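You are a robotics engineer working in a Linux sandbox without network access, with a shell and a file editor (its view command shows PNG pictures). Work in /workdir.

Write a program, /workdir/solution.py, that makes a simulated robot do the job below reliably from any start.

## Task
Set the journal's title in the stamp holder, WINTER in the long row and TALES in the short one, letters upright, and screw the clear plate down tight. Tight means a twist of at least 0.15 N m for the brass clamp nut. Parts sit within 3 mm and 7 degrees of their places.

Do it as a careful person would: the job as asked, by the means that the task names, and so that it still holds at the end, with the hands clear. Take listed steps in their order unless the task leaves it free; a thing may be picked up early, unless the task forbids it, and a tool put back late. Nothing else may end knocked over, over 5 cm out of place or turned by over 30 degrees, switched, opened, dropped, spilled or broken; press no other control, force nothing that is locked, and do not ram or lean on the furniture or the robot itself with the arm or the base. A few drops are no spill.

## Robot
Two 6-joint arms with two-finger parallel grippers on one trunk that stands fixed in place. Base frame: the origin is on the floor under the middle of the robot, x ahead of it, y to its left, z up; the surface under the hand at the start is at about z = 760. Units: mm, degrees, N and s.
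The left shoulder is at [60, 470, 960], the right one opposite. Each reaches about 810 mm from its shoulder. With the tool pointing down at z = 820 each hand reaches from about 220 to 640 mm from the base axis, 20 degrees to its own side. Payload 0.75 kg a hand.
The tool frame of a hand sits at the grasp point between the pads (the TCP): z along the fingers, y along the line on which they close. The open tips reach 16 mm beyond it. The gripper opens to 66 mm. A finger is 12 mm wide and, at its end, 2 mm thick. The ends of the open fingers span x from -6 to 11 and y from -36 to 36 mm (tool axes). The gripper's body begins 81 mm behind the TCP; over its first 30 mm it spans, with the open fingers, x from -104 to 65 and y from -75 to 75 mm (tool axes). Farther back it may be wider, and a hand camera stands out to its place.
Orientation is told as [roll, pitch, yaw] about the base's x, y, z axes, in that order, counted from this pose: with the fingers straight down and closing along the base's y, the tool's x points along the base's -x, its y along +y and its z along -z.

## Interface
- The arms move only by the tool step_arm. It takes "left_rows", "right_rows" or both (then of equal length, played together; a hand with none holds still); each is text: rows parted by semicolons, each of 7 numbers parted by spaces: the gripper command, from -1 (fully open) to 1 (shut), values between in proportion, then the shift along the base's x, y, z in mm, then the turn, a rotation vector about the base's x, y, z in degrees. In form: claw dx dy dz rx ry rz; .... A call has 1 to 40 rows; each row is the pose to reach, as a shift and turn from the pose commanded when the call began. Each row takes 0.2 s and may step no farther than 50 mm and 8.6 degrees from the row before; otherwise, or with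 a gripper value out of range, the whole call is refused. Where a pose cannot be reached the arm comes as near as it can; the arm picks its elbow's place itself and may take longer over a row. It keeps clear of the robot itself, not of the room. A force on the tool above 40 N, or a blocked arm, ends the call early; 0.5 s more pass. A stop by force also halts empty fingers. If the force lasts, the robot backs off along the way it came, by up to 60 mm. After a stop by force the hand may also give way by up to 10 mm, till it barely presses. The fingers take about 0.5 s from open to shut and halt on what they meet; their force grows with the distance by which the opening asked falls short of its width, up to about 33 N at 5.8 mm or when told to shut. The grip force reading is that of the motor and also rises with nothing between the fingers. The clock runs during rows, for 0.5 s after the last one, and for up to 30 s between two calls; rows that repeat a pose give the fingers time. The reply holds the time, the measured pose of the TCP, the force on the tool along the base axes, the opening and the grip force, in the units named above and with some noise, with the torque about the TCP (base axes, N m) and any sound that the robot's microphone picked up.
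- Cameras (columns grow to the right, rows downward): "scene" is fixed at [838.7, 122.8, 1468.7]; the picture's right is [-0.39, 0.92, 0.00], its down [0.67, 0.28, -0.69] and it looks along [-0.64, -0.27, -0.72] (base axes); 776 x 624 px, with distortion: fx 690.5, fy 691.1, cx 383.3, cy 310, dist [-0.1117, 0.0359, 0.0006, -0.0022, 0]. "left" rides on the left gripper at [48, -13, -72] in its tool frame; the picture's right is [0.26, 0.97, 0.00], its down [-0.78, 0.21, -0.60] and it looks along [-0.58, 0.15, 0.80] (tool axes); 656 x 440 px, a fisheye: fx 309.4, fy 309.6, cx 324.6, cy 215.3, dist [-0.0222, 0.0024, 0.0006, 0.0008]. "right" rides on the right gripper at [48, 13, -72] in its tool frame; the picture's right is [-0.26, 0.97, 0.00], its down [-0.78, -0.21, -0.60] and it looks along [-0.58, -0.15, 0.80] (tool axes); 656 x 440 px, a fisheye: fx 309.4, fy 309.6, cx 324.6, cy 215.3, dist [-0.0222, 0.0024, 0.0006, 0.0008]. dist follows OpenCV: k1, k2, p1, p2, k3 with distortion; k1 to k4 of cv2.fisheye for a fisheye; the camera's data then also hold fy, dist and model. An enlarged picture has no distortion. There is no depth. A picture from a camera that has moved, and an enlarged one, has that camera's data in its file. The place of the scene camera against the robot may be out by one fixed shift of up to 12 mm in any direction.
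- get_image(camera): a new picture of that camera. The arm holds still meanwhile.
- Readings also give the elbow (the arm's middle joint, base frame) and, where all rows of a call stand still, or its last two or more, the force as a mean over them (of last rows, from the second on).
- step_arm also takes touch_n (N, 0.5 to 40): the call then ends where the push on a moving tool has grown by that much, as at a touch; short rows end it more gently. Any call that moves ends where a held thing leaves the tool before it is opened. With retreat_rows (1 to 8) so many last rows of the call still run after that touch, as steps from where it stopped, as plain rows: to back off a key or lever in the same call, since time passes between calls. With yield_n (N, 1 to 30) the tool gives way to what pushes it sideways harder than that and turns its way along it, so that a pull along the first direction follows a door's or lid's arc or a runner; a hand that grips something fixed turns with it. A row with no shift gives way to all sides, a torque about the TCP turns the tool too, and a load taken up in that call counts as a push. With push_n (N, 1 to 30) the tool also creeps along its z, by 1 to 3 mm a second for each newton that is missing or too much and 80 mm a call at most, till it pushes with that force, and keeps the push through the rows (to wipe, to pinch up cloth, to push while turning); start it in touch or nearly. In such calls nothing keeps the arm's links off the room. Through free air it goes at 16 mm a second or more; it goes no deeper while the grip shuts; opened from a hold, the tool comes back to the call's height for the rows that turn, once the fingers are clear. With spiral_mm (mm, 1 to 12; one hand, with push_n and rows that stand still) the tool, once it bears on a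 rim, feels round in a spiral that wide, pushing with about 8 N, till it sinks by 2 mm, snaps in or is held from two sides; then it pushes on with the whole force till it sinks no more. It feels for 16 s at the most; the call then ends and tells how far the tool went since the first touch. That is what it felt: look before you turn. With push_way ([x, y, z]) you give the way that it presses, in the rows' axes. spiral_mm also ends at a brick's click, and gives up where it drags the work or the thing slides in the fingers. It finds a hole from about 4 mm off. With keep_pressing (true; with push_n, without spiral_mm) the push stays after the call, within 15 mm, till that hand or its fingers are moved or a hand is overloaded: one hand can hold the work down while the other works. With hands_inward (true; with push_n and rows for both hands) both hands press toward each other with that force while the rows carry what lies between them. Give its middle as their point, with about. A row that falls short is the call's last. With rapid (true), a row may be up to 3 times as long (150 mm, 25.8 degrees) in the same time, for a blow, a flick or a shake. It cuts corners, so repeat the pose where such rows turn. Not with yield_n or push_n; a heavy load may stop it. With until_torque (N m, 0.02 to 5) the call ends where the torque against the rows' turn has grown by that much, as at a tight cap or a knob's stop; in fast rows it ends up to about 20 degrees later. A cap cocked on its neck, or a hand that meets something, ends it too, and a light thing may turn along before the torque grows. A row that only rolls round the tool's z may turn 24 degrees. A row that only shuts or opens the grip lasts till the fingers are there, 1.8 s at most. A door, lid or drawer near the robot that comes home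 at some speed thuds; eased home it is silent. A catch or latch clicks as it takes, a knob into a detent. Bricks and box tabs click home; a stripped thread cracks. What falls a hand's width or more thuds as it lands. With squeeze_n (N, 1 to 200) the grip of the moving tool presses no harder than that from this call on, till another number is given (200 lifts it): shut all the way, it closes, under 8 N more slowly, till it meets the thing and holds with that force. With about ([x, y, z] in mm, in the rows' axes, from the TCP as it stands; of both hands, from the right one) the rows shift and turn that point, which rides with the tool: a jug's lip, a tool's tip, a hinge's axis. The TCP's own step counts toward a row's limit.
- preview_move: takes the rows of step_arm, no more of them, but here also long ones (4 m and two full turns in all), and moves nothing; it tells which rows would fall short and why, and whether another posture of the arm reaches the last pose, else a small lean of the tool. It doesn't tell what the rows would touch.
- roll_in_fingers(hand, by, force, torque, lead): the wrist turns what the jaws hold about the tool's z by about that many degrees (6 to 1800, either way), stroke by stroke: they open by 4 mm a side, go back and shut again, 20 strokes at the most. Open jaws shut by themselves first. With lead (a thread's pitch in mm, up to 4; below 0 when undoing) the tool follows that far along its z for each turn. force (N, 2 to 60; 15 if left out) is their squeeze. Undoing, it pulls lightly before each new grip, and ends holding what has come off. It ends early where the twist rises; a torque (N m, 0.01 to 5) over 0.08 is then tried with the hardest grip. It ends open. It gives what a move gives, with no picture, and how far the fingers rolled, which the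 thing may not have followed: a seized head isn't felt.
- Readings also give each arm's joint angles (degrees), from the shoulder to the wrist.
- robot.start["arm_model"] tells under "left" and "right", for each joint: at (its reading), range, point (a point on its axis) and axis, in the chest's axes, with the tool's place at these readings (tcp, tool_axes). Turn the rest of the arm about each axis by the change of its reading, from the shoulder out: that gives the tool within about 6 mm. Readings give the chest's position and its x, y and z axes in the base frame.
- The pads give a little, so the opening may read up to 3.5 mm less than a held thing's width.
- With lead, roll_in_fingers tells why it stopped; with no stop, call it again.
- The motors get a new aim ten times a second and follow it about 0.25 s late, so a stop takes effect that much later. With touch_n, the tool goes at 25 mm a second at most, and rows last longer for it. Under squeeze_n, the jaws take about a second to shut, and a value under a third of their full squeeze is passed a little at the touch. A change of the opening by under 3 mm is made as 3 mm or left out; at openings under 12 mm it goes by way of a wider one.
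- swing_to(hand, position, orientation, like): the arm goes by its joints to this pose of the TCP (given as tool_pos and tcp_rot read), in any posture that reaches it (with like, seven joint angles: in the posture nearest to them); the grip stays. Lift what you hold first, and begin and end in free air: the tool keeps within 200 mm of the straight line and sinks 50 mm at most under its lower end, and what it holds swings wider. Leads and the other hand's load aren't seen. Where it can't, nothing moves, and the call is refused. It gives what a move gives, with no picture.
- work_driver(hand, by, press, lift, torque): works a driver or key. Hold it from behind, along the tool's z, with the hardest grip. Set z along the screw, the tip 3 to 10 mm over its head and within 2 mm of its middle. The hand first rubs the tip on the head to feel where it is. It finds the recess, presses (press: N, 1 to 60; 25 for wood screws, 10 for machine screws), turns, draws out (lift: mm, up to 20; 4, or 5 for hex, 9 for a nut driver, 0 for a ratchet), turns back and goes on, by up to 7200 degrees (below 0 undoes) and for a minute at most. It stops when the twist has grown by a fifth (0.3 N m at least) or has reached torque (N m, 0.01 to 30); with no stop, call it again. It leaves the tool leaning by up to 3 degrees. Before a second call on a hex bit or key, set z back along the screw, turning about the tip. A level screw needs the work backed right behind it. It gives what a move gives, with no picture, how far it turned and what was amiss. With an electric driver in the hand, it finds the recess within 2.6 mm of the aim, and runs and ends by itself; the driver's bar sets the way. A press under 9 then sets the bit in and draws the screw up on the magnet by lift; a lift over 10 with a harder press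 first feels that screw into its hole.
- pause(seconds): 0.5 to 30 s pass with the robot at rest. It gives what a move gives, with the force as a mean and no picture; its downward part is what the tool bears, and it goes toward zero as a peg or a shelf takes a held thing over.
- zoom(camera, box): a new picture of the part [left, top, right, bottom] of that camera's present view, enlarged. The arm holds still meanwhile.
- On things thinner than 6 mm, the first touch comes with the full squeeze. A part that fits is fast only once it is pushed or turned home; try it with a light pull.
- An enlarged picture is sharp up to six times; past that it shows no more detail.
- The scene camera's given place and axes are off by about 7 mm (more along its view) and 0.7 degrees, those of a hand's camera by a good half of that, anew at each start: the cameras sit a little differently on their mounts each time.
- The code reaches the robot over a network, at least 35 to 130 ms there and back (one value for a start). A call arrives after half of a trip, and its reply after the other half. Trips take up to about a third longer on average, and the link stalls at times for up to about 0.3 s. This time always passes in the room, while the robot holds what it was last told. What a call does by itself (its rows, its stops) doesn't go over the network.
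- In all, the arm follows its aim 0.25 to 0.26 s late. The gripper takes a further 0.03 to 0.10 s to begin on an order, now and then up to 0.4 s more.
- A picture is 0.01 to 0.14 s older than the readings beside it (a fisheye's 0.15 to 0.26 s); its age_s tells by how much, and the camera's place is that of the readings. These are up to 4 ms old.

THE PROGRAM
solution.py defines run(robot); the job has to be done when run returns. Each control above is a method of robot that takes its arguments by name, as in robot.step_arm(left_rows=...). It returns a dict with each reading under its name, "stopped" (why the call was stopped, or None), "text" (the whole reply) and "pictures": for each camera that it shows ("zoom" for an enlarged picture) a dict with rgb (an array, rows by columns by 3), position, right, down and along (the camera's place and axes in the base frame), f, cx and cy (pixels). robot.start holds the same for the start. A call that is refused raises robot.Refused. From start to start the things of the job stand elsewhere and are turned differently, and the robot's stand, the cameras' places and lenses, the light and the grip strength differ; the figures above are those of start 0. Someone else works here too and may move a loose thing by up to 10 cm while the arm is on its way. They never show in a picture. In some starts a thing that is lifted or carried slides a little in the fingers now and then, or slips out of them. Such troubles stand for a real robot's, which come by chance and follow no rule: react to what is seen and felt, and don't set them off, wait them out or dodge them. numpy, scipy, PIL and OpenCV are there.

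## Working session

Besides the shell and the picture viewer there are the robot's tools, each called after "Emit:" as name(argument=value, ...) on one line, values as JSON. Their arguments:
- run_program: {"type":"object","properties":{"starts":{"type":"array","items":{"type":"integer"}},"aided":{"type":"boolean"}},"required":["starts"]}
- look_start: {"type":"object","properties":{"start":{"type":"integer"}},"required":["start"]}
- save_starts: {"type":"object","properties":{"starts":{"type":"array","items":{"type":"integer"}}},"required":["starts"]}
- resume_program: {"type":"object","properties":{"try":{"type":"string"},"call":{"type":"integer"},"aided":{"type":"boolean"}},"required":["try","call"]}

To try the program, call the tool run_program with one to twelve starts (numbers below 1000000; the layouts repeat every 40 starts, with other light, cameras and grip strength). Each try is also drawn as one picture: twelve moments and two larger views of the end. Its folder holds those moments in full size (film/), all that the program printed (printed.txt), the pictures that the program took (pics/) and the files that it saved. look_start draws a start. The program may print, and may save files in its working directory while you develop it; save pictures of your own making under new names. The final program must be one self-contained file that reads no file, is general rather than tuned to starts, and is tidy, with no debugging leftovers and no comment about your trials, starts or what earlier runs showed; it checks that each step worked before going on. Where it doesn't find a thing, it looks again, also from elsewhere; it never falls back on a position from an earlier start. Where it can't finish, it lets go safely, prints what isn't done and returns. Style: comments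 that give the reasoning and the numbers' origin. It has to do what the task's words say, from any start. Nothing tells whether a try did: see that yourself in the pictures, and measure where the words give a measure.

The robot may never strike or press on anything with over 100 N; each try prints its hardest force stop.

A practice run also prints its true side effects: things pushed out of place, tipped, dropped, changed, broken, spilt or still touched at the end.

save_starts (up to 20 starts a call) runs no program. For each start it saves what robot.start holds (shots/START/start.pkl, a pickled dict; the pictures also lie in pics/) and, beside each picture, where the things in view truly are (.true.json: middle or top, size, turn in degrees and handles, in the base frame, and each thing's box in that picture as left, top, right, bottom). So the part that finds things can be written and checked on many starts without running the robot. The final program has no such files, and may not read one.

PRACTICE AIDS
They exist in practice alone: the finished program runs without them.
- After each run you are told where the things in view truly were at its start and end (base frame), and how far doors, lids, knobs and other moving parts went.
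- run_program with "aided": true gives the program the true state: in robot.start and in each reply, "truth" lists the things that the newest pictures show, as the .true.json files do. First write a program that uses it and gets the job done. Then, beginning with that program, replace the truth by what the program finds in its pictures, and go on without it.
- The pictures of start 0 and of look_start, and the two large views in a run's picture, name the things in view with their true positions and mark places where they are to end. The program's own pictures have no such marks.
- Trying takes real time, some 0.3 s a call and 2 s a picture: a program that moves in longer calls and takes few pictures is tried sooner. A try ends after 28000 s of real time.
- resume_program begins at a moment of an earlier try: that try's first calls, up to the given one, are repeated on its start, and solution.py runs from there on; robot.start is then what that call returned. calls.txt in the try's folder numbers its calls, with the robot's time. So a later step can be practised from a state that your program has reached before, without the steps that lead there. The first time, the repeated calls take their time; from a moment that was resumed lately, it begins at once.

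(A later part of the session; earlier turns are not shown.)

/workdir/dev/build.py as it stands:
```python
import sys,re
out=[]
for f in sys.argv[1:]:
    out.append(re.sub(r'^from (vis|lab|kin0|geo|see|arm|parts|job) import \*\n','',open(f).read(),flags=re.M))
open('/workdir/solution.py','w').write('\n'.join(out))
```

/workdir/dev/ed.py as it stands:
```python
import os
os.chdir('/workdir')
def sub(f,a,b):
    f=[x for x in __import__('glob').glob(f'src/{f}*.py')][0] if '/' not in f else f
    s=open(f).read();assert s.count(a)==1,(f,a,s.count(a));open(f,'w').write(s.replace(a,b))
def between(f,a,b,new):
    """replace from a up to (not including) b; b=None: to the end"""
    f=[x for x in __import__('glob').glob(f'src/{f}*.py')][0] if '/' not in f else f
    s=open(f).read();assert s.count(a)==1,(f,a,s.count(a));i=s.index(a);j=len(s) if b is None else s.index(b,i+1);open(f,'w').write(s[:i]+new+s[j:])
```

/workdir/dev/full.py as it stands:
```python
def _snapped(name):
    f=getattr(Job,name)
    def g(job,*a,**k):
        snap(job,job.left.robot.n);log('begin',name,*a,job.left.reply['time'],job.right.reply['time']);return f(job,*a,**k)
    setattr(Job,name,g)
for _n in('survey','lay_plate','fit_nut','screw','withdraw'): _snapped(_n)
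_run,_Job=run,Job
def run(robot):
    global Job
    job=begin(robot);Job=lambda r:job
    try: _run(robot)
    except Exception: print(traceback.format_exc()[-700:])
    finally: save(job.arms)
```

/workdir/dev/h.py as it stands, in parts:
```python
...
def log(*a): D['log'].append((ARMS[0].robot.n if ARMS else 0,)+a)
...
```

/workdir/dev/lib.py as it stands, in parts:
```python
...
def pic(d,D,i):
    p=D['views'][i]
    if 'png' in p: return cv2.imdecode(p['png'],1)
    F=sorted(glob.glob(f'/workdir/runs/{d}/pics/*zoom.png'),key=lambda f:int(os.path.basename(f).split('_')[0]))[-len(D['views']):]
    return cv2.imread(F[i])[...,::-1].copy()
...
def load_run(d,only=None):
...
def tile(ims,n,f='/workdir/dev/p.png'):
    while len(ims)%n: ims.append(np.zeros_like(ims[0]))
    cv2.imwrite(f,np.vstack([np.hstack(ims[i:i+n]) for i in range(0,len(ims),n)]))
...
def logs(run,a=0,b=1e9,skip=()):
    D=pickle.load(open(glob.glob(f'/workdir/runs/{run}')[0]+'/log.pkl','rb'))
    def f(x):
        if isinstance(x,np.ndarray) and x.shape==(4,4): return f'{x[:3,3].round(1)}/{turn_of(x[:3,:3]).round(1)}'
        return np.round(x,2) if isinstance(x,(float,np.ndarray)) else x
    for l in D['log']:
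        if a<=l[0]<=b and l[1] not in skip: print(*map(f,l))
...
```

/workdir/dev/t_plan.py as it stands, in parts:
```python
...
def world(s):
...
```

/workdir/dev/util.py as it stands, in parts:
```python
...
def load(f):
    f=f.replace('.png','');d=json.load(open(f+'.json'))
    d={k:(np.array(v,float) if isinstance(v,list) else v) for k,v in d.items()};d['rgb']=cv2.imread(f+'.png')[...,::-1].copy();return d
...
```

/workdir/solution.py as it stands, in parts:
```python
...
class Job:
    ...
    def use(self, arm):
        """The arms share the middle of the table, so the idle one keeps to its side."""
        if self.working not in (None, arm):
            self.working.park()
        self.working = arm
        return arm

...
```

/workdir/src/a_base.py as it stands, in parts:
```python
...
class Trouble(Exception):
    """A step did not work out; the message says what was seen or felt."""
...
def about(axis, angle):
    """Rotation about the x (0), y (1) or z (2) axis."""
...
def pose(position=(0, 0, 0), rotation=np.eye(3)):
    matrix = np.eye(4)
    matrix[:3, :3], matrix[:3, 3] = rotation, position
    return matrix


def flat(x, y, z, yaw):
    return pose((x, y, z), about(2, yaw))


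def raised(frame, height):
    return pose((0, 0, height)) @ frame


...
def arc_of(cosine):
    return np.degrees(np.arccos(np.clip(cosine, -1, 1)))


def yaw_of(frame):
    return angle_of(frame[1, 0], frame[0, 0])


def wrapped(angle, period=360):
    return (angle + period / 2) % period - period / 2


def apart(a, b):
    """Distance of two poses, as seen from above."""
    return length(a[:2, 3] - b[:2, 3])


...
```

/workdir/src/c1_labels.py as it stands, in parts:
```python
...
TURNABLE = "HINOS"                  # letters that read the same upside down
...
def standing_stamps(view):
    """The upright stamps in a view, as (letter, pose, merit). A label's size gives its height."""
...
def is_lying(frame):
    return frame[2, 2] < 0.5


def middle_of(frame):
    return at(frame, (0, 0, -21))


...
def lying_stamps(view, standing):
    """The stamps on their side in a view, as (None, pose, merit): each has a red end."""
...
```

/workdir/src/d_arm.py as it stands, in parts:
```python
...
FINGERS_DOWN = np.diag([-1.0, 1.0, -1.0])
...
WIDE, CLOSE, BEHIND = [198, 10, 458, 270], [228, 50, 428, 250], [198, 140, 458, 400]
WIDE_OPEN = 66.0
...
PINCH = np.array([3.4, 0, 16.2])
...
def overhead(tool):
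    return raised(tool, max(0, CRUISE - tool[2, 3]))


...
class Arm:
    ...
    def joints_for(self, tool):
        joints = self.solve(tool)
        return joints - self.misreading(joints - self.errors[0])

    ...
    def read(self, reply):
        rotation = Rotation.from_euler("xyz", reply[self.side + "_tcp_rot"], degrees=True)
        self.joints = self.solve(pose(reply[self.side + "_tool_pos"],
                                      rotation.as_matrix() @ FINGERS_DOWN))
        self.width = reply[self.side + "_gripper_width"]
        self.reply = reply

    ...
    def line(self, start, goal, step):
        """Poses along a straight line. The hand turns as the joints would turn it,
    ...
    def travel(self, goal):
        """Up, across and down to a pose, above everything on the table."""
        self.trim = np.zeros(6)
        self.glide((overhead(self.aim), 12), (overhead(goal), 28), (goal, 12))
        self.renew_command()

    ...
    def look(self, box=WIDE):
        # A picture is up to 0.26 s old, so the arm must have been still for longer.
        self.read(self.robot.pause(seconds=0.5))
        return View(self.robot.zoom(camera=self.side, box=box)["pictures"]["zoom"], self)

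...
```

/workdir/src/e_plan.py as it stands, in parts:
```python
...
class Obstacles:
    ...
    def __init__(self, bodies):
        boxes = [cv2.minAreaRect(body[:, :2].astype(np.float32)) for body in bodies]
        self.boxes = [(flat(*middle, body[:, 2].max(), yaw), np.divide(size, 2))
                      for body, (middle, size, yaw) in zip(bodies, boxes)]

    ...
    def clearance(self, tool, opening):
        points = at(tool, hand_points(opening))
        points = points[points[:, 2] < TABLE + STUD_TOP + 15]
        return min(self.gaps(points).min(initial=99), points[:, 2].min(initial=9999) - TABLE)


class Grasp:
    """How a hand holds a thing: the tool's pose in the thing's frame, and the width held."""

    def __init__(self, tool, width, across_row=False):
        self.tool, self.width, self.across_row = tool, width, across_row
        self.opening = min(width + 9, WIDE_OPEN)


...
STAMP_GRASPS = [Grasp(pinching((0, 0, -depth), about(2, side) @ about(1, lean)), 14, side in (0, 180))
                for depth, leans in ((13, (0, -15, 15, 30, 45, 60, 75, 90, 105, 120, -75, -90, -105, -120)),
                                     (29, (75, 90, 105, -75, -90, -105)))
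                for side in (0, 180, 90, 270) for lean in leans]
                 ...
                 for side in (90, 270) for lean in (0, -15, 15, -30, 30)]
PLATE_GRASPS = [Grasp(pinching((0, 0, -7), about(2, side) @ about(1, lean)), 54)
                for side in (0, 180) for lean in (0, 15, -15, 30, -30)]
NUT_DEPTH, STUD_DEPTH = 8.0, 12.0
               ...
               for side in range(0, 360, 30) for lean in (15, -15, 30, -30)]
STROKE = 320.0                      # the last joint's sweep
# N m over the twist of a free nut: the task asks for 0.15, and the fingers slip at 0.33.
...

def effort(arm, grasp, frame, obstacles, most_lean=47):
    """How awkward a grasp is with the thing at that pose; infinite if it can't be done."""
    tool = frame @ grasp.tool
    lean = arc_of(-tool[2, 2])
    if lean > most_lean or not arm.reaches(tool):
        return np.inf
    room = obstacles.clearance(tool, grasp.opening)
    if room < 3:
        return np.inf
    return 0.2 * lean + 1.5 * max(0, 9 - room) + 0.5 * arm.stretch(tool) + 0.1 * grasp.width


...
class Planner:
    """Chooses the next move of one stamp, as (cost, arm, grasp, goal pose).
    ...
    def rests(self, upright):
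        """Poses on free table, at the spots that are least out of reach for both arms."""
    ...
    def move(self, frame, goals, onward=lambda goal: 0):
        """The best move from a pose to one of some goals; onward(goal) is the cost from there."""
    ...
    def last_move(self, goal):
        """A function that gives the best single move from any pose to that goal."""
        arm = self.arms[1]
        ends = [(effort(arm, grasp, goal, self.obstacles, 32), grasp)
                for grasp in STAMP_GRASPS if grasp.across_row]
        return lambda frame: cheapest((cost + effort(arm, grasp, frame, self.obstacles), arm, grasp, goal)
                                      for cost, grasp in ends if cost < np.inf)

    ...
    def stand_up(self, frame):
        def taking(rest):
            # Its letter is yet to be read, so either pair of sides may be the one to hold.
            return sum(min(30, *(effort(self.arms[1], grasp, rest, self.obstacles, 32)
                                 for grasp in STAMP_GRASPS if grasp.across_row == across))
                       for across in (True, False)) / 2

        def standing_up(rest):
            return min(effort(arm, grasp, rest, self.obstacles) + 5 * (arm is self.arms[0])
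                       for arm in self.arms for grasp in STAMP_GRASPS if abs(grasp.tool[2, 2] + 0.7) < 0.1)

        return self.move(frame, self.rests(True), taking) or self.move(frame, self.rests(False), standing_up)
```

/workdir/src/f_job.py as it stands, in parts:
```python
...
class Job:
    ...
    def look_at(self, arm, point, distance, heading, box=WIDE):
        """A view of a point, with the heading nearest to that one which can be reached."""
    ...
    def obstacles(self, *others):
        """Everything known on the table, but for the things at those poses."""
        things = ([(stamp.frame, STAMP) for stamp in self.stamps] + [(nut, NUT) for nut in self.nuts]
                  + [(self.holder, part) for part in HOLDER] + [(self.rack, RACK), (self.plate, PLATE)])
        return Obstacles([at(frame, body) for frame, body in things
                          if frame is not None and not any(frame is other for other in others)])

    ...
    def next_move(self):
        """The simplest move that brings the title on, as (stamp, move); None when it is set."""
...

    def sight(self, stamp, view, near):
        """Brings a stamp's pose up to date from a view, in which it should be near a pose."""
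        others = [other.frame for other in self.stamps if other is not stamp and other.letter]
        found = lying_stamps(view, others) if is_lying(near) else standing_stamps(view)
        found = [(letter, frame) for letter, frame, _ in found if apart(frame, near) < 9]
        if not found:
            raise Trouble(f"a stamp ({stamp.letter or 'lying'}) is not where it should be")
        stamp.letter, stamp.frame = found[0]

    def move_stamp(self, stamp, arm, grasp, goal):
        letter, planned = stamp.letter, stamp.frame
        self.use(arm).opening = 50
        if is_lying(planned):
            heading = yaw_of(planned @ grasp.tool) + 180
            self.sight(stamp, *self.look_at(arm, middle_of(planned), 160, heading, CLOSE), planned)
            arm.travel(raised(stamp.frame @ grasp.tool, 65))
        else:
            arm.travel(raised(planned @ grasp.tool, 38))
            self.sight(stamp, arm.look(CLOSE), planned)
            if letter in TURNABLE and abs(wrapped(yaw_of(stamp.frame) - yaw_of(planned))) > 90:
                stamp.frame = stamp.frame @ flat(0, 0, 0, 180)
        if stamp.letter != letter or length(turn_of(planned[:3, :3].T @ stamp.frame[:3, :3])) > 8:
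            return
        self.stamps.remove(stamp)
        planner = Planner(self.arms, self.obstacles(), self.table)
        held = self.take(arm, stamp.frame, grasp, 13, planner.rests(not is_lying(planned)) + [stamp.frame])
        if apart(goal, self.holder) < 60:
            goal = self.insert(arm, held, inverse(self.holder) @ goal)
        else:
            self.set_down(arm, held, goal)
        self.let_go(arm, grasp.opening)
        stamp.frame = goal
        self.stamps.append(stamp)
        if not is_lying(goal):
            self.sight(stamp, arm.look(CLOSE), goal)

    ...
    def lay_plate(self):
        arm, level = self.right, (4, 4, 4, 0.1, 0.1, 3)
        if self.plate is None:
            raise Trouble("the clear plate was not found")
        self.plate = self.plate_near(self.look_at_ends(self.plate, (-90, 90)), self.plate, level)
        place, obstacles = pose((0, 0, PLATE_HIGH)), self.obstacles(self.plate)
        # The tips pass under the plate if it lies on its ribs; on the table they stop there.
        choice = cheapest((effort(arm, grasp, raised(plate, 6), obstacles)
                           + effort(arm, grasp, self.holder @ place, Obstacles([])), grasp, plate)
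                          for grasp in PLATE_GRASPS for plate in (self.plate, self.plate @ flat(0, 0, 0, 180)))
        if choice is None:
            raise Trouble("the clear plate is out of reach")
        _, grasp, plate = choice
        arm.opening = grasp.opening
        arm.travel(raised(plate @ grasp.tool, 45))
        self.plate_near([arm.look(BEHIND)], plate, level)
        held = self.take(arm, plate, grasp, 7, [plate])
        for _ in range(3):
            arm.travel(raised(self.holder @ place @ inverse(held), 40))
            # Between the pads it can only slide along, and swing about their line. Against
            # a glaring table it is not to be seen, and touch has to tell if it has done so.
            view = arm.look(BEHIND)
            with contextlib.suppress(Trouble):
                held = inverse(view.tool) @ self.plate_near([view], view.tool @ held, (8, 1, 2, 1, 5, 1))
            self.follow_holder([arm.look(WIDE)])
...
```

```bash
cd /workdir/dev; cat > t.py <<'E'
import sys;sys.argv=sys.argv[:1]
exec(open('t_plan.py').read())
for s in(22,):
  j=world(s)
  for _ in range(16):
    try: st=j.next_move()
    except Trouble: break
    x,(c,a,g,goal)=st;x.frame=goal
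  x=[x for x in j.stamps if x.letter=='N'][0];P=Planner(j.arms,j.obstacles(x.frame),j.table);print(x.frame[:3,3],yaw_of(x.frame),j.rack[:3,3],[(q.letter,q.frame[:2,3]) for q in j.stamps if q.letter in'DHOP'])
  for a in j.arms:
   for g in STAMP_GRASPS:
    T=x.frame@g.tool
    if arc_of(-T[2,2])<47 and arc_of(-T[2,2])>20: print(a.side[0],T[:3,2].round(1),a.joints_for(T).round(),a.joints_for(overhead(T)).round()[2:5],round(P.obstacles.clearance(T,23),1))
E
python3 t.py
```

```text
[542.  21. 802.] -41.0 [420.  35. 776.] [('P', array([420., -33.])), ('D', array([466.,  69.])), ('H', array([466., -33.])), ('O', array([420.,   1.]))]
l [-0.4  0.3 -0.9] [-43.  78.  11.  -1. 121.  -2.] [ 11.  -1. 127.] 26.5
l [-0.5  0.5 -0.7] [-43.  80.  11.  -2. 134.  -2.] [ 11.  -2. 140.] 21.8
l [ 0.4 -0.3 -0.9] [-43.  52.  62.   2.  36. 176.] [58.  2. 47.] 14.1
l [ 0.5 -0.5 -0.7] [-44.  48.  79.  12.   9. 166.] [77.  5. 19.] 5.8
l [-0.3 -0.4 -0.9] [-33.  78.  11. -30.  95. -84.] [ 11. -30. 101.] 23.9
l [-0.5 -0.5 -0.7] [-30.  81.  11. -44.  97. -81.] [ 11. -45. 102.] 21.8
l [ 0.3  0.4 -0.9] [-52.  78.  11.  30.  97.  81.] [ 11.  30. 103.] 1.9
l [ 0.5  0.5 -0.7] [-56.  81.  11.  44.  99.  78.] [ 11.  45. 105.] -4.6
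r [-0.4  0.3 -0.9] [36. 78. 11. 29. 97. 80.] [ 11.  30. 103.] 26.5
r [-0.5  0.5 -0.7] [ 33.  80.  11.  44. 100.  77.] [ 11.  45. 105.] 21.8
r [ 0.4 -0.3 -0.9] [ 55.  78.  11. -30.  94. -86.] [ 11. -30. 100.] 14.1
r [ 0.5 -0.5 -0.7] [ 58.  80.  11. -44.  95. -82.] [ 11. -45. 101.] 5.8
r [-0.3 -0.4 -0.9] [ 46.  78.  11.  -2. 121.  -3.] [ 11.  -2. 127.] 23.9
r [-0.5 -0.5 -0.7] [ 46.  80.  11.  -3. 134.  -4.] [ 11.  -3. 139.] 21.8
r [ 0.3  0.4 -0.9] [ 45.  60.  46.   3.  44. 174.] [41.  3. 55.] 1.9
r [ 0.5  0.5 -0.7] [ 45.  53.  68.  13.  15. 165.] [66.  8. 25.] -4.6
```

```bash
cd /workdir/dev; cat > t.py <<'E'
from ed import *
between('e_plan','''    def __init__(self, tool, width, across_row''','''PLATE_GRASPS =''','''    def __init__(self, tool, width):
        self.tool, self.width, self.opening = tool, width, min(width + 9, WIDE_OPEN)


def pinches(depth, width, sides, leans, above=np.eye(3)):
    """Grasps that far under a thing's top, with the hand turned and leaning about the closing line."""
    return [Grasp(pose((0, 0, -depth), above @ about(2, side) @ about(1, lean) @ FINGERS_DOWN) @ pose(-PINCH), width)
            for side in sides for lean in leans]


# A stamp is pinched 13 mm under its top, so the tips end 11 mm over the holder's rails.
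# Only a grip on its front and back leaves room for its neighbours in the row. Leaning
# adds reach, and at 45 degrees the same grip serves a lying and a standing stamp.
# One that lies close to something is taken near its foot, or by its ends.
SIDES, LEVEL = (0, 180, 90, 270), (75, 90, 105, -75, -90, -105)
POCKET_GRASPS = pinches(13, 14, (0, 180), (0, -15, 15, 30))
RAISING_GRASPS = pinches(13, 14, SIDES, [45])
STAMP_GRASPS = (pinches(13, 14, SIDES, (0, -15, 15, -30, 30, 60, 120, -120) + LEVEL) + RAISING_GRASPS
                + pinches(29, 14, SIDES, LEVEL) + pinches(21, 42, (90, 270), (0, -15, 15, -30, 30), about(1, -90)))
''')
between('e_plan','PLATE_GRASPS =','STROKE =','''PLATE_DEPTH, NUT_DEPTH, STUD_DEPTH = 7.0, 8.0, 12.0
PLATE_GRASPS = pinches(PLATE_DEPTH, 54, (0, 180), (0, 15, -15, 30, -30))
NUT_GRASP, = pinches(NUT_DEPTH, 23.5, [0], [0])
STUD_GRASPS = pinches(STUD_DEPTH, 6, range(0, 360, 30), (15, -15, 30, -30))
''')
sub('e_plan','''        ends = [(effort(arm, grasp, goal, self.obstacles, 32), grasp)
                for grasp in STAMP_GRASPS if grasp.across_row]''','''        ends = [(effort(arm, grasp, goal, self.obstacles), grasp) for grasp in POCKET_GRASPS]''')
between('e_plan','''            return sum(min(30''','''        return self.move(frame, self.rests(True), taking)''','''            return np.mean([min(30, *(effort(self.arms[1], grasp, rest @ flat(0, 0, 0, yaw), self.obstacles)
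                                      for grasp in POCKET_GRASPS)) for yaw in (0, 90)])

        def standing_up(rest):
            return min(effort(arm, grasp, rest, self.obstacles) + 5 * (arm is self.arms[0])
                       for arm in self.arms for grasp in RAISING_GRASPS)

''')
sub('e_plan','obstacles, most_lean=47):','obstacles):');sub('e_plan','lean > most_lean','lean > 47')
sub('f_job','grasp, 7, [plate])','grasp, PLATE_DEPTH, [plate])')
between('f_job','''    def sight(self''','''        if stamp.letter != letter''','''    def sight(self, stamp, arm, near):
        """Brings up to date the pose of a stamp that should be near a pose.

        The hand looks from where it is, unless the stamp is lying, then from two other sides.
        """
        others = [other.frame for other in self.stamps if other is not stamp and other.letter]
        heading = yaw_of(arm.aim) + 180
        for turned in (0, 120) if is_lying(near) else (None, 0, 120):
            middle = middle_of(near) if is_lying(near) else near[:3, 3]
            for view in [arm.look(CLOSE)] if turned is None else self.look_at(arm, middle, 160, heading + turned, CLOSE):
                for letter, frame, _ in lying_stamps(view, others) if is_lying(near) else standing_stamps(view):
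                    if apart(frame, near) < 9:
                        stamp.letter, stamp.frame = letter, frame
                        return
        raise Trouble(f"a stamp ({stamp.letter or 'lying'}) is not where it should be")

    def move_stamp(self, stamp, arm, grasp, goal):
        letter, planned = stamp.letter, stamp.frame
        hover = raised(planned @ grasp.tool, 50 if is_lying(planned) else 38)
        self.use(arm).opening = 50
        arm.travel(hover)
        self.sight(stamp, arm, planned)
        if arm.aim is not hover:
            arm.travel(hover)
        if letter and letter in TURNABLE and abs(wrapped(yaw_of(stamp.frame) - yaw_of(planned))) > 90:
            stamp.frame = stamp.frame @ flat(0, 0, 0, 180)
''')
sub('f_job','''        if not is_lying(goal):
            self.sight(stamp, arm.look(CLOSE), goal)''','''        if not is_lying(goal):
            self.sight(stamp, arm, goal)''')
sub('f_job','''        arm, level = self.right, (4, 4, 4, 0.1, 0.1, 3)
''','''        arm, level = self.right, (4, 4, 4, 0.1, 0.1, 3)
        arm.opening = WIDE_OPEN
''')
E
python3 t.py; (timeout 550 python3 t_plan.py 3 0 22 | cut -c 1-250 &  timeout 550 python3 t_plan.py 13 28 38| cut -c 1-250; wait); python3 - <<'E'
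from lib import *
D,A,_=load_run('025_start7',lambda i,p:False);print(D['start']['arm_model']['right']['range'])
import pyflakes
E
```

```text
3 16 5s I15 N15 T0 E15 R15 A15 L0 S0 T15(276,32) T0 _L0(297,112) _L45(276,64) E0 _15(278,-107) _45(308,-144) W0
0 18 10s W0 N30 T15 E15 T15 IL0(276,0) I0 RL0(276,0) R0 AL0(276,0) A0 EL15(276,0) E0 SL0(276,0) S0 _L0e(494,146) _L45(308,-192) L0
22 16 9s W0 I30 T15 T0 L30 S15 NL30(292,0) N0 EL15(292,0) E0 RL0(292,0) R0 AL0(292,0) A0 EL30(292,0) E0
13 14 2s I15 N30 T0 E0 R15 T0 L15 E0 S0 AL15(276,0) A0 _0(292,-165) _45(308,-144) W0
28 19 15s W30 T30 T30 IL0(340,0) I30 NL30(340,0) N15 EL0(340,0) E15 RL0(340,0) R0 AL0(340,0) A15 LL0(340,0) L0 EL30(340,0) E0 SL0(340,0) S0
38 19 11s W0 N15 T0 S15 IL15(292,0) I0 EL15(292,0) E0 RL0(292,0) R0 T30(292,0) T0 AL0(292,0) A0 EL30(292,0) E0 _L0(292,-21) _45(292,0) L0
[[-175.0, 175.0], [-104.0, 70.0], [0.0, 0.0], [2.0, 178.0], [-175.0, 175.0], [-105.0, 126.0], [-175.0, 175.0]]Traceback (most recent call last):
  File "<stdin>", line 3, in <module>
ModuleNotFoundError: No module named 'pyflakes'
```

```bash
cd /workdir/dev; python3 -c "
from ed import *
sub('f_job','50 if is_lying(planned) else 38','65 if is_lying(planned) else 42')"; sed -i "s/for _n in('survey',/for _n in('draw_holder','survey',/" full.py; python3 build.py ../src/*.py h.py full.py; cat > names.py <<'E'
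import ast,builtins,sys,symtable
src=open(sys.argv[1] if len(sys.argv)>1 else '/workdir/solution.py').read();top=symtable.symtable(src,'s','exec');G={s.get_name() for s in top.get_symbols() if s.is_assigned() or s.is_imported() or s.is_namespace()};used=set()
def walk(t):
    for s in t.get_symbols():
        if s.is_referenced() and (t is top or s.is_global()):
            used.add(s.get_name())
            if s.get_name() not in G and not hasattr(builtins,s.get_name()): print('undefined',t.get_name(),s.get_name())
    for c in t.get_children(): walk(c)
walk(top);print('unused',G-used)
T=ast.parse(src);attrs={n.attr for n in ast.walk(T) if isinstance(n,ast.Attribute)}
print('unused methods',[f.name for c in T.body if isinstance(c,ast.ClassDef) for f in c.body if isinstance(f,ast.FunctionDef) and f.name not in attrs and not f.name.startswith('__')])
E
python3 names.py; free -m; cat /sys/fs/cgroup/memory.max
```

```text
unused {'TAG', 'PITCH', 'label_picture', '_Job'}
unused methods []
               total        used        free      shared  buff/cache   available
Mem:            3984         385        3317          13         524        3599
Swap:              0           0           0
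cat: /sys/fs/cgroup/memory.max: No such file or directory
```

Emit:
run_program(starts=[68,73,83,62,50,61,64])

```text
start 68: the program ran to its end; ended at 4056 s after 1832 calls; force stops 0; side effects: none; picture: runs/026_start68/film.png
truly, at the start (base frame, mm): letter a stamp middle [516.0, 153.0, 787.0], turned -90.0 degrees; letter e stamp middle [547.0, 152.0, 781.0], turned 3.0 degrees; letter e stamp middle [594.0, 59.0, 781.0], turned -58.0 degrees; letter i stamp middle [470.0, 153.0, 787.0], turned -90.0 degrees; letter l stamp middle [470.0, 119.0, 787.0], turned -90.0 degrees; letter n stamp middle [556.0, 65.0, 781.0], turned 66.0 degrees; letter r stamp middle [424.0, 153.0, 787.0], turned -90.0 degrees; letter s stamp middle [424.0, 119.0, 787.0], turned -90.0 degrees; letter t stamp middle [424.0, 85.0, 787.0], turned -90.0 degrees; letter t stamp middle [424.0, 51.0, 787.0], turned -90.0 degrees; letter w stamp middle [424.0, 17.0, 787.0], turned -90.0 degrees; clear clamp plate middle [472.0, -368.0, 779.0], turned -90.0 degrees; brass clamp nut middle [404.0, -451.0, 775.0], turned 137.0 degrees; brass clamp nut middle [547.0, -408.0, 767.0], turned 116.0 degrees; letter p stamp middle [470.0, 17.0, 787.0], turned -90.0 degrees; stamp holder middle [540.0, -140.0, 793.0], turned -90.0 degrees
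truly, at the end (base frame, mm): letter a stamp middle [492.0, -141.0, 789.0], turned -72.0 degrees; letter e stamp middle [503.0, -173.0, 789.0], turned -72.0 degrees; letter e stamp middle [540.0, -170.0, 789.0], turned -72.0 degrees; letter i stamp middle [523.0, -121.0, 789.0], turned -72.0 degrees; letter l stamp middle [498.0, -157.0, 789.0], turned -71.0 degrees; letter n stamp middle [529.0, -137.0, 789.0], turned 109.0 degrees; letter r stamp middle [545.0, -187.0, 789.0], turned -72.0 degrees; letter s stamp middle [508.0, -190.0, 789.0], turned -72.0 degrees; letter t stamp middle [534.0, -154.0, 789.0], turned -72.0 degrees; letter t stamp middle [487.0, -124.0, 789.0], turned -72.0 degrees; letter w stamp middle [518.0, -105.0, 789.0], turned -72.0 degrees; clear clamp plate middle [514.0, -152.0, 813.0], turned 109.0 degrees; brass clamp nut middle [404.0, -451.0, 775.0], turned 137.0 degrees; brass clamp nut middle [547.0, -408.0, 767.0], turned 116.0 degrees; small parts board middle [444.0, -368.0, 768.0], turned -90.0 degrees; stamp holder middle [514.0, -151.0, 793.0], turned -71.0 degrees
truly, parts that move: journal cover turns from 0 (shut) to 192 (open) degrees: -0 at the start, -0 to -0 on the way, -0 at the end
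Trouble: the stamp's label is not to be seen in the fingers.
Trouble: the clear plate is not where it should be.
Trouble: the clear plate was not found.
Trouble: the clear plate was not found.
Trouble: the clear plate was not found.
Trouble: the clear plate was not found.
Trouble: the clear plate was not found.
Trouble: the clear plate is not where it should be.
Trouble: the clear plate was not found.
Trouble: the clear plate was not found.
Not done: setting the title, and screwing the plate down.

start 73: the program ran to its end; ended at 2298 s after 1250 calls; force stops 0; side effects: none; picture: runs/026_start73/film.png
truly, at the start (base frame, mm): letter a stamp middle [416.0, 203.0, 787.0], turned -90.0 degrees; letter e stamp middle [469.0, 132.0, 781.0], turned -101.0 degrees; letter e stamp middle [461.0, 105.0, 781.0], turned 92.0 degrees; letter i stamp middle [370.0, 203.0, 787.0], turned -90.0 degrees; letter l stamp middle [446.0, 211.0, 781.0], turned 71.0 degrees; letter n stamp middle [370.0, 135.0, 787.0], turned -90.0 degrees; letter r stamp middle [324.0, 203.0, 787.0], turned -90.0 degrees; letter s stamp middle [324.0, 169.0, 787.0], turned -90.0 degrees; letter t stamp middle [500.0, 114.0, 781.0], turned -40.0 degrees; letter t stamp middle [324.0, 101.0, 787.0], turned -90.0 degrees; letter w stamp middle [349.0, -19.0, 781.0], turned -24.0 degrees; clear clamp plate middle [393.0, -320.0, 779.0], turned -88.0 degrees; brass clamp nut middle [474.0, -328.0, 767.0], turned -157.0 degrees; brass clamp nut middle [309.0, -307.0, 775.0], turned -31.0 degrees; letter d stamp middle [416.0, 169.0, 787.0], turned -90.0 degrees; letter o stamp middle [370.0, 101.0, 787.0], turned -90.0 degrees
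truly, at the end (base frame, mm): letter a stamp middle [406.0, -83.0, 789.0], turned -81.0 degrees; letter e stamp middle [448.0, -120.0, 789.0], turned -81.0 degrees; letter e stamp middle [411.0, -117.0, 789.0], turned -81.0 degrees; letter i stamp middle [440.0, -69.0, 789.0], turned -82.0 degrees; letter l stamp middle [408.0, -100.0, 789.0], turned -81.0 degrees; letter n stamp middle [443.0, -86.0, 789.0], turned -81.0 degrees; letter r stamp middle [451.0, -136.0, 789.0], turned -82.0 degrees; letter s stamp middle [414.0, -133.0, 789.0], turned -81.0 degrees; letter t stamp middle [403.0, -66.0, 789.0], turned -81.0 degrees; letter t stamp middle [445.0, -103.0, 789.0], turned -81.0 degrees; letter w stamp middle [438.0, -52.0, 789.0], turned -81.0 degrees; clear clamp plate middle [426.0, -96.0, 813.0], turned 99.0 degrees; brass clamp nut middle [415.0, -22.0, 822.0], turned 37.0 degrees; brass clamp nut middle [438.0, -172.0, 823.0], turned -53.0 degrees; small parts board middle [365.0, -321.0, 768.0], turned -88.0 degrees; letter d stamp middle [416.0, 169.0, 787.0], turned -90.0 degrees
truly, parts that move: journal cover turns from 0 (shut) to 192 (open) degrees: -0 at the start, -0 to -0 on the way, -0 at the end; front leaf of the bethlehem card turns from 0 (shut) to 180 (open) degrees: -0 at the start, -0 to -0 on the way, -0 at the end
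The title is set and clamped.

start 83: the program ran to its end; ended at 3185 s after 1494 calls; force stops 0; side effects: none; picture: runs/026_start83/film.png
truly, at the start (base frame, mm): letter a stamp middle [416.0, 53.0, 787.0], turned -90.0 degrees; letter e stamp middle [416.0, -15.0, 787.0], turned -90.0 degrees; letter e stamp middle [467.0, 56.0, 767.0], turned -72.0 degrees; letter i stamp middle [370.0, 53.0, 787.0], turned -90.0 degrees; letter l stamp middle [457.0, -39.0, 781.0], turned 142.0 degrees; letter n stamp middle [498.0, -48.0, 781.0], turned 28.0 degrees; letter r stamp middle [324.0, 53.0, 787.0], turned -90.0 degrees; letter s stamp middle [324.0, 19.0, 787.0], turned -90.0 degrees; letter t stamp middle [446.0, 3.0, 781.0], turned 20.0 degrees; letter t stamp middle [324.0, -49.0, 787.0], turned -90.0 degrees; letter w stamp middle [264.0, -38.0, 767.0], turned -144.0 degrees; clear clamp plate middle [380.0, -477.0, 779.0], turned -93.0 degrees; brass clamp nut middle [315.0, -439.0, 775.0], turned -93.0 degrees; brass clamp nut middle [475.0, -519.0, 767.0], turned 1.0 degrees; letter o stamp middle [370.0, -49.0, 787.0], turned -90.0 degrees; letter d stamp middle [416.0, 19.0, 787.0], turned -90.0 degrees
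truly, at the end (base frame, mm): letter a stamp middle [422.0, -223.0, 789.0], turned -90.0 degrees; letter e stamp middle [458.0, -266.0, 789.0], turned -90.0 degrees; letter e stamp middle [422.0, -258.0, 789.0], turned -90.0 degrees; letter i stamp middle [458.0, -214.0, 789.0], turned -90.0 degrees; letter l stamp middle [422.0, -240.0, 789.0], turned -90.0 degrees; letter n stamp middle [458.0, -231.0, 789.0], turned -90.0 degrees; letter r stamp middle [458.0, -283.0, 789.0], turned -90.0 degrees; letter s stamp middle [422.0, -274.0, 789.0], turned -90.0 degrees; letter t stamp middle [422.0, -206.0, 789.0], turned -90.0 degrees; letter t stamp middle [458.0, -249.0, 789.0], turned -90.0 degrees; letter w stamp middle [458.0, -197.0, 789.0], turned -90.0 degrees; clear clamp plate middle [439.0, -240.0, 813.0], turned 90.0 degrees; brass clamp nut middle [315.0, -439.0, 775.0], turned -93.0 degrees; brass clamp nut middle [475.0, -519.0, 767.0], turned 1.0 degrees; small parts board middle [352.0, -475.0, 768.0], turned -93.0 degrees; stamp holder middle [440.0, -240.0, 793.0], turned -90.0 degrees
truly, parts that move: journal cover turns from 0 (shut) to 192 (open) degrees: -0 at the start, -0 to -0 on the way, -0 at the end; front leaf of the bethlehem card turns from 0 (shut) to 180 (open) degrees: -0 at the start, -0 to -0 on the way, -0 at the end; third journal page turns from 0 (shut) to 178 (open) degrees: -0 at the start, -0 to -0 on the way, -0 at the end
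Trouble: the right arm did not get there: stopped in row 7 (right hand): the held thing left the tool; the commanded pose is now the measured one.
Trouble: the clear plate does not lie flat on the stamps.
Trouble: the clear plate was not found.
Trouble: the clear plate was not found.
Trouble: the clear plate was not found.
Trouble: the clear plate was not found.
Trouble: the clear plate was not found.
Trouble: the clear plate was not found.
Trouble: the clear plate was not found.
Trouble: the clear plate was not found.
Not done: setting the title, and screwing the plate down.

start 62: the program ran to its end; ended at 2869 s after 1391 calls; force stops 0; side effects: none; picture: runs/026_start62/film.png
truly, at the start (base frame, mm): letter a stamp middle [466.0, 103.0, 787.0], turned -90.0 degrees; letter e stamp middle [466.0, 35.0, 787.0], turned -90.0 degrees; letter e stamp middle [498.0, 15.0, 781.0], turned -144.0 degrees; letter i stamp middle [420.0, 103.0, 787.0], turned -90.0 degrees; letter l stamp middle [420.0, 69.0, 787.0], turned -90.0 degrees; letter n stamp middle [542.0, 21.0, 781.0], turned -41.0 degrees; letter r stamp middle [374.0, 103.0, 787.0], turned -90.0 degrees; letter s stamp middle [374.0, 69.0, 787.0], turned -90.0 degrees; letter t stamp middle [374.0, 35.0, 787.0], turned -90.0 degrees; letter t stamp middle [374.0, 1.0, 787.0], turned -90.0 degrees; letter w stamp middle [374.0, -33.0, 787.0], turned -90.0 degrees; clear clamp plate middle [420.0, -435.0, 779.0], turned -96.0 degrees; brass clamp nut middle [358.0, -393.0, 775.0], turned -96.0 degrees; brass clamp nut middle [517.0, -458.0, 767.0], turned 141.0 degrees; letter d stamp middle [466.0, 69.0, 787.0], turned -90.0 degrees; letter o stamp middle [420.0, 1.0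, 787.0], turned -90.0 degrees
truly, at the end (base frame, mm): letter a stamp middle [472.0, -172.0, 789.0], turned -90.0 degrees; letter e stamp middle [508.0, -216.0, 789.0], turned -90.0 degrees; letter e stamp middle [472.0, -207.0, 789.0], turned -90.0 degrees; letter i stamp middle [508.0, -164.0, 789.0], turned -90.0 degrees; letter l stamp middle [472.0, -190.0, 789.0], turned -90.0 degrees; letter n stamp middle [508.0, -182.0, 789.0], turned -90.0 degrees; letter r stamp middle [508.0, -233.0, 789.0], turned -90.0 degrees; letter s stamp middle [472.0, -224.0, 789.0], turned -90.0 degrees; letter t stamp middle [472.0, -155.0, 789.0], turned -90.0 degrees; letter t stamp middle [508.0, -199.0, 789.0], turned -89.0 degrees; letter w stamp middle [508.0, -147.0, 789.0], turned -90.0 degrees; clear clamp plate middle [491.0, -189.0, 813.0], turned 90.0 degrees; brass clamp nut middle [390.0, -442.0, 775.0], turned -98.0 degrees; brass clamp nut middle [517.0, -458.0, 767.0], turned 141.0 degrees; small parts board middle [392.0, -431.0, 768.0], turned -96.0 degrees; stamp holder middle [490.0, -190.0, 793.0], turned -90.0 degrees
truly, parts that move: journal cover turns from 0 (shut) to 192 (open) degrees: -0 at the start, -0 to -0 on the way, -0 at the end; front leaf of the bethlehem card turns from 0 (shut) to 180 (open) degrees: -0 at the start, -0 to -0 on the way, -0 at the end
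Trouble: the stamp's label is not to be seen in the fingers.
Trouble: a nut is not where it should be.
Trouble: no nut was found, or could be reached.
Trouble: no nut was found, or could be reached.
Trouble: no nut was found, or could be reached.
Trouble: no nut was found, or could be reached.
Trouble: no nut was found, or could be reached.
Trouble: no nut was found, or could be reached.
Trouble: no nut was found, or could be reached.
Trouble: no nut was found, or could be reached.
Not done: screwing the plate down.

start 50: the program ran to its end; ended at 4406 s after 2138 calls; force stops 0; side effects: none; picture: runs/026_start50/film.png
truly, at the start (base frame, mm): letter a stamp middle [406.0, 156.0, 787.0], turned -91.0 degrees; letter e stamp middle [405.0, 88.0, 787.0], turned -91.0 degrees; letter e stamp middle [493.0, 61.0, 781.0], turned -24.0 degrees; letter i stamp middle [360.0, 156.0, 787.0], turned -91.0 degrees; letter l stamp middle [360.0, 122.0, 787.0], turned -91.0 degrees; letter n stamp middle [450.0, 116.0, 781.0], turned 8.0 degrees; letter r stamp middle [453.0, 61.0, 767.0], turned -4.0 degrees; letter s stamp middle [314.0, 123.0, 787.0], turned -91.0 degrees; letter t stamp middle [481.0, 160.0, 781.0], turned -88.0 degrees; letter t stamp middle [313.0, 55.0, 787.0], turned -91.0 degrees; letter w stamp middle [312.0, 21.0, 787.0], turned -91.0 degrees; clear clamp plate middle [380.0, -351.0, 779.0], turned -90.0 degrees; brass clamp nut middle [309.0, -428.0, 775.0], turned 22.0 degrees; brass clamp nut middle [457.0, -386.0, 767.0], turned -23.0 degrees; letter o stamp middle [359.0, 54.0, 787.0], turned -91.0 degrees; letter d stamp middle [406.0, 122.0, 787.0], turned -91.0 degrees
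truly, at the end (base frame, mm): letter a stamp middle [419.0, -119.0, 789.0], turned -89.0 degrees; letter e stamp middle [420.0, -154.0, 789.0], turned -89.0 degrees; letter e stamp middle [456.0, -161.0, 789.0], turned -89.0 degrees; letter i stamp middle [455.0, -110.0, 789.0], turned -89.0 degrees; letter l stamp middle [420.0, -136.0, 789.0], turned -89.0 degrees; letter n stamp middle [456.0, -128.0, 789.0], turned -89.0 degrees; letter r stamp middle [457.0, -179.0, 789.0], turned -89.0 degrees; letter s stamp middle [421.0, -171.0, 789.0], turned -89.0 degrees; letter t stamp middle [419.0, -102.0, 789.0], turned -89.0 degrees; letter t stamp middle [456.0, -144.0, 789.0], turned -89.0 degrees; letter w stamp middle [456.0, -93.0, 789.0], turned -89.0 degrees; clear clamp plate middle [437.0, -135.0, 813.0], turned 91.0 degrees; brass clamp nut middle [439.0, -212.0, 823.0], turned -11.0 degrees; brass clamp nut middle [437.0, -60.0, 822.0], turned -173.0 degrees; small parts board middle [352.0, -351.0, 768.0], turned -90.0 degrees; letter d stamp middle [406.0, 122.0, 787.0], turned -91.0 degrees
truly, parts that move: journal cover turns from 0 (shut) to 192 (open) degrees: -0 at the start, -0 to -0 on the way, -0 at the end; third journal page turns from 0 (shut) to 178 (open) degrees: -0 at the start, -0 to -0 on the way, -0 at the end; front leaf of the bethlehem card turns from 0 (shut) to 180 (open) degrees: -0 at the start, -0 to -0 on the way, -0 at the end; front leaf of the gold-bordered star card turns from 0 (shut) to 180 (open) degrees: -0 at the start, -0 to -0 on the way, -0 at the end
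Trouble: the fingers met something on their way down.
Trouble: a stamp (lying) is not where it should be.
Trouble: the right arm did not get there: right hand out of reach, approached as far as the arm can.
Trouble: a stamp (lying) is not where it should be.
Trouble: the right arm did not get there: right hand out of reach, approached as far as the arm can.
Trouble: a stamp (lying) is not where it should be.
Trouble: the right arm did not get there: right hand out of reach, approached as far as the arm can.
Trouble: the right arm did not get there: stopped in row 5 (right hand): the held thing left the tool; the commanded pose is now the measured one.
The title is set and clamped.

start 61: the program ran to its end; ended at 2521 s after 1337 calls; force stops 0; side effects: none; picture: runs/026_start61/film.png
truly, at the start (base frame, mm): letter a stamp middle [416.0, 53.0, 787.0], turned -90.0 degrees; letter e stamp middle [416.0, -15.0, 787.0], turned -90.0 degrees; letter e stamp middle [482.0, -45.0, 781.0], turned 1.0 degrees; letter i stamp middle [370.0, 53.0, 787.0], turned -90.0 degrees; letter l stamp middle [370.0, 19.0, 787.0], turned -90.0 degrees; letter n stamp middle [370.0, -15.0, 787.0], turned -90.0 degrees; letter r stamp middle [324.0, 53.0, 787.0], turned -90.0 degrees; letter s stamp middle [324.0, 19.0, 787.0], turned -90.0 degrees; letter t stamp middle [471.0, 46.0, 767.0], turned 81.0 degrees; letter t stamp middle [446.0, -12.0, 781.0], turned 15.0 degrees; letter w stamp middle [274.0, -11.0, 767.0], turned -28.0 degrees; clear clamp plate middle [374.0, -482.0, 779.0], turned -84.0 degrees; brass clamp nut middle [446.0, -441.0, 767.0], turned -68.0 degrees; brass clamp nut middle [316.0, -555.0, 775.0], turned 35.0 degrees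; letter d stamp middle [416.0, 19.0, 787.0], turned -90.0 degrees; letter o stamp middle [370.0, -49.0, 787.0], turned -90.0 degrees
truly, at the end (base frame, mm): letter a stamp middle [424.0, -222.0, 789.0], turned -92.0 degrees; letter e stamp middle [423.0, -256.0, 789.0], turned -92.0 degrees; letter e stamp middle [458.0, -266.0, 789.0], turned -91.0 degrees; letter i stamp middle [460.0, -215.0, 789.0], turned -92.0 degrees; letter l stamp middle [424.0, -239.0, 789.0], turned -92.0 degrees; letter n stamp middle [460.0, -232.0, 789.0], turned -92.0 degrees; letter r stamp middle [458.0, -284.0, 789.0], turned -92.0 degrees; letter s stamp middle [422.0, -274.0, 789.0], turned -92.0 degrees; letter t stamp middle [424.0, -205.0, 789.0], turned -92.0 degrees; letter t stamp middle [459.0, -249.0, 789.0], turned -91.0 degrees; letter w stamp middle [461.0, -198.0, 789.0], turned -92.0 degrees; clear clamp plate middle [440.0, -239.0, 813.0], turned 88.0 degrees; brass clamp nut middle [444.0, -164.0, 822.0], turned 115.0 degrees; brass clamp nut middle [439.0, -316.0, 823.0], turned -4.0 degrees; small parts board middle [346.0, -485.0, 768.0], turned -84.0 degrees; stamp holder middle [441.0, -240.0, 793.0], turned -92.0 degrees
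truly, parts that move: journal cover turns from 0 (shut) to 192 (open) degrees: -0 at the start, -0 to -0 on the way, -0 at the end; front leaf of the bethlehem card turns from 0 (shut) to 180 (open) degrees: -0 at the start, -0 to -0 on the way, -0 at the end; second journal page turns from 0 (shut) to 178 (open) degrees: -0 at the start, -0 to -0 on the way, -0 at the end
Trouble: the clear plate does not go over the studs.
The title is set and clamped.

start 64: the program ran to its end; ended at 3605 s after 1717 calls; force stops 0; side effects: none; picture: runs/026_start64/film.png
truly, at the start (base frame, mm): letter a stamp middle [445.0, 149.0, 781.0], turned 99.0 degrees; letter e stamp middle [473.0, 80.0, 781.0], turned 155.0 degrees; letter e stamp middle [416.0, 51.0, 787.0], turned -90.0 degrees; letter i stamp middle [370.0, 153.0, 787.0], turned -90.0 degrees; letter l stamp middle [370.0, 119.0, 787.0], turned -90.0 degrees; letter n stamp middle [370.0, 85.0, 787.0], turned -90.0 degrees; letter r stamp middle [324.0, 153.0, 787.0], turned -90.0 degrees; letter s stamp middle [324.0, 119.0, 787.0], turned -90.0 degrees; letter t stamp middle [324.0, 85.0, 787.0], turned -90.0 degrees; letter t stamp middle [324.0, 51.0, 787.0], turned -90.0 degrees; letter w stamp middle [306.0, -40.0, 767.0], turned 78.0 degrees; clear clamp plate middle [388.0, -375.0, 779.0], turned -90.0 degrees; brass clamp nut middle [308.0, -333.0, 775.0], turned 141.0 degrees; brass clamp nut middle [316.0, -432.0, 775.0], turned -5.0 degrees; letter o stamp middle [370.0, 51.0, 787.0], turned -90.0 degrees; letter p stamp middle [370.0, 17.0, 787.0], turned -90.0 degrees
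truly, at the end (base frame, mm): letter a stamp middle [422.0, -123.0, 789.0], turned -91.0 degrees; letter e stamp middle [421.0, -158.0, 789.0], turned -91.0 degrees; letter e stamp middle [456.0, -167.0, 789.0], turned -91.0 degrees; letter i stamp middle [457.0, -115.0, 789.0], turned -91.0 degrees; letter l stamp middle [421.0, -140.0, 789.0], turned -91.0 degrees; letter n stamp middle [457.0, -132.0, 789.0], turned -91.0 degrees; letter r stamp middle [457.0, -184.0, 789.0], turned -91.0 degrees; letter s stamp middle [421.0, -175.0, 789.0], turned -91.0 degrees; letter t stamp middle [422.0, -106.0, 789.0], turned -91.0 degrees; letter t stamp middle [457.0, -150.0, 789.0], turned -91.0 degrees; letter w stamp middle [458.0, -98.0, 789.0], turned -91.0 degrees; clear clamp plate middle [439.0, -140.0, 813.0], turned 89.0 degrees; brass clamp nut middle [365.0, -307.0, 775.0], turned 137.0 degrees; brass clamp nut middle [438.0, -217.0, 824.0], turned 178.0 degrees; small parts board middle [360.0, -375.0, 768.0], turned -90.0 degrees; pink journaling card middle [512.0, 495.0, 760.0], turned -93.0 degrees
truly, parts that move: journal cover turns from 0 (shut) to 192 (open) degrees: -0 at the start, -0 to -0 on the way, -0 at the end; third journal page turns from 0 (shut) to 178 (open) degrees: -0 at the start, -0 to -0 on the way, -0 at the end; front leaf of the bethlehem card turns from 0 (shut) to 180 (open) degrees: -0 at the start, -0 to -0 on the way, -0 at the end; front leaf of the gold-bordered star card turns from 0 (shut) to 180 (open) degrees: -0 at the start, -0 to -0 on the way, -0 at the end
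Trouble: a nut is not where it should be.
Trouble: no nut was found, or could be reached.
Trouble: no nut was found, or could be reached.
Trouble: no nut was found, or could be reached.
Trouble: no nut was found, or could be reached.
Trouble: no nut was found, or could be reached.
Trouble: no nut was found, or could be reached.
Trouble: no nut was found, or could be reached.
Trouble: no nut was found, or could be reached.
Trouble: no nut was found, or could be reached.
Not done: screwing the plate down.
```

```bash
cd /workdir/dev; cat >> lib.py <<'E'
def P(run): return pickle.load(open(glob.glob(f'/workdir/runs/{run}')[0]+'/log.pkl','rb'))
def troubles(run):
    D=P(run);print(run,'rss %.0f cpu %.0f'%(D.get('rss',0),D.get('cpu',0)),*[f'[{l[0]}] {l[2][:45]}' for l in D['log'] if l[1]=='trouble'][:int(sys.argv[1]) if len(sys.argv)>1 else 3],sep=' | ')
def vidx(run,call,n=1):
    D=P(run);k=max(i for i,p in enumerate(D['views']) if p['extra']['call']<=call);return list(range(k-n+1,k+1))
def shows(items,n=3,size=400,g=.8):
    ims=[]
    for run,call,k in items:
        D=P(run)
        for i in vidx(run,call,k):
            p=D['views'][i];im=np.ascontiguousarray((255*(pic(run,D,i)[...,::-1]/255)**g).astype(np.uint8));im=cv2.resize(im,(size,size),interpolation=cv2.INTER_AREA);cv2.putText(im,f"{run[9:]} {p['tag']} c{p['extra']['call']}",(4,14),0,.45,(0,0,255),1);ims.append(im)
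    tile(ims,n)
E
cat > t.py <<'E'
from lib import *
for s in(68,73,83,62,50,61,64): troubles(f'026_start{s}')
E
python3 t.py 4
```

```text
026_start68 | rss 355 cpu 148 | [342] the stamp's label is not to be seen in the fi | [1065] the clear plate is not where it should be | [1156] the clear plate was not found | [1252] the clear plate was not found
026_start73 | rss 357 cpu 56
026_start83 | rss 352 cpu 130 | [628] the right arm did not get there: stopped in r | [765] the clear plate does not lie flat on the stam | [855] the clear plate was not found | [944] the clear plate was not found
026_start62 | rss 354 cpu 92 | [299] the stamp's label is not to be seen in the fi | [738] a nut is not where it should be | [818] no nut was found, or could be reached | [897] no nut was found, or could be reached
026_start50 | rss 359 cpu 133 | [191] the fingers met something on their way down | [741] a stamp (lying) is not where it should be | [869] the right arm did not get there: right hand o | [1006] a stamp (lying) is not where it should be
026_start61 | rss 355 cpu 55 | [723] the clear plate does not go over the studs
026_start64 | rss 360 cpu 93 | [690] a nut is not where it should be | [887] no nut was found, or could be reached | [1019] no nut was found, or could be reached | [1114] no nut was found, or could be reached
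```

```bash
cd /workdir/dev; cat > t.py <<'E'
from lib import *
shows([('026_start68',342,2),('026_start62',299,2),('026_start68',1065,2),('026_start83',765,2)],4,380)
logs('026_start68',990,1066,('holder',));print();logs('026_start83',590,629,('holder',));logs('026_start83',700,766,('holder',));print();logs('026_start61',630,724)
E
python3 t.py
```

```text
990 held [ 3.  -0.1  2.9]/[   0.6 -178.8    0.5]
1005 moved E [ 507.4 -170.   810.2]/[  0.    0.  -71.4] [ 507.5 -170.   810.8]/[  0.    0.  -71.2]
1016 title [52.34 51.05 52.39 53.92 52.53 55.56 54.88 55.95 53.94 53.68 53.31]
1016 begin draw_holder 1805.3 2034.1
1016 begin lay_plate 1805.3 2034.1
1031 plate 0.9 490 [-1.3  0.7 -2.4]/[ 0.  -0.1  0.1]
1035 plate 1.0 115 [ 0.8 -0.2  0.1]/[-0.   0.  -0.1]
1047 plate 0.45 45 [-9.4  1.2  2.9]/[-0.  -2.5  1. ]
1056 plate left 0.46
1065 plate 0.51 138 [-0.1  0.2 -2.2]/[-0.2  1.2  0.2]
1065 trouble the clear plate is not where it should be
1065 begin withdraw 1805.3 2130.5

592 moved E [ 420.6 -262.   810.7]/[ -0.   -0.  -90.5] [ 420.8 -261.4  811. ]/[ -0.   -0.  -90.5]
602 title [48.9  49.09 48.95 49.69 49.78 49.48 49.65 49.76 54.41 52.45 53.49]
602 begin draw_holder 844.2 1115.8
602 begin lay_plate 844.2 1115.8
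617 plate 0.93 499 [-0.4  0.5  0. ]/[-0.   0.   0.1]
620 plate 1.0 118 [ 0.3 -0.2  0.3]/[-0.  -0.   0.1]
628 trouble the right arm did not get there: stopped in row 7 (right hand): the held thing left the tool; the commanded pose is now the measured one
628 begin withdraw 844.2 1172.6
706 title [48.78 48.94 48.79 49.53 49.61 49.34 49.55 49.74 54.04 52.48 53.34]
706 begin draw_holder 1243.7 1354.8
716 title [48.46 48.69 48.5  49.47 49.34 49.23 49.34 53.03 52.27 49.06 53.41]
716 begin draw_holder 1243.7 1379.3
716 begin lay_plate 1243.7 1379.3
731 plate 0.9 487 [-0.3  0.5  0.2]/[-0.   0.   0.4]
734 plate 1.0 119 [ 0.1 -0.3  0.2]/[-0.  -0.   0.1]
746 plate 0.99 118 [ 0.3 -0.4  0.3]/[-0.3 -0.1  0.1]
756 plate left 1.26
765 plate 0.81 191 [ 0.6 -0.6  3.1]/[-0.1  2.9 -0.3]
765 trouble the clear plate does not lie flat on the stamps
765 begin withdraw 1243.7 1474.1

633 holder 0.11 0.85962063 33 [ 0.4  0.5 -0.2]/[0.  0.  0.4]
633 title [49.8  49.99 49.81 52.85 50.57 50.07 53.64 50.36 50.25 50.84 50.6 ]
633 begin draw_holder 912.3 1170.6
633 begin lay_plate 912.3 1170.6
648 plate 0.99 549 [ 0.2  0.8 -1.5]/[-0.  -0.  -0.1]
651 plate 1.0 114 [0.7 0.1 0. ]/[-0.  0. -0.]
663 plate 0.68 79 [ 3.3  0.8 -3.4]/[-0.2  2.  -0.8]
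665 holder 0.08 0.86052024 10 [ 0.1 -0.3  0. ]/[0. 0. 0.]
679 plate left 16.76
684 plate 0.68 79 [-0.7 -0.5 -0.8]/[-0.1  0.9  0.4]
686 holder 0.07 0.8771873 11 [-0.2  0.3  0. ]/[0.  0.  0.1]
701 plate left 15.85
706 plate 0.72 84 [-0.1  0.   0.2]/[-0.1  0.6  0. ]
708 holder 0.07 0.85690105 10 [ 0.1 -0.1  0. ]/[0. 0. 0.]
722 plate left 15.8
723 trouble the clear plate does not go over the studs
723 begin withdraw 912.3 1328.2
```

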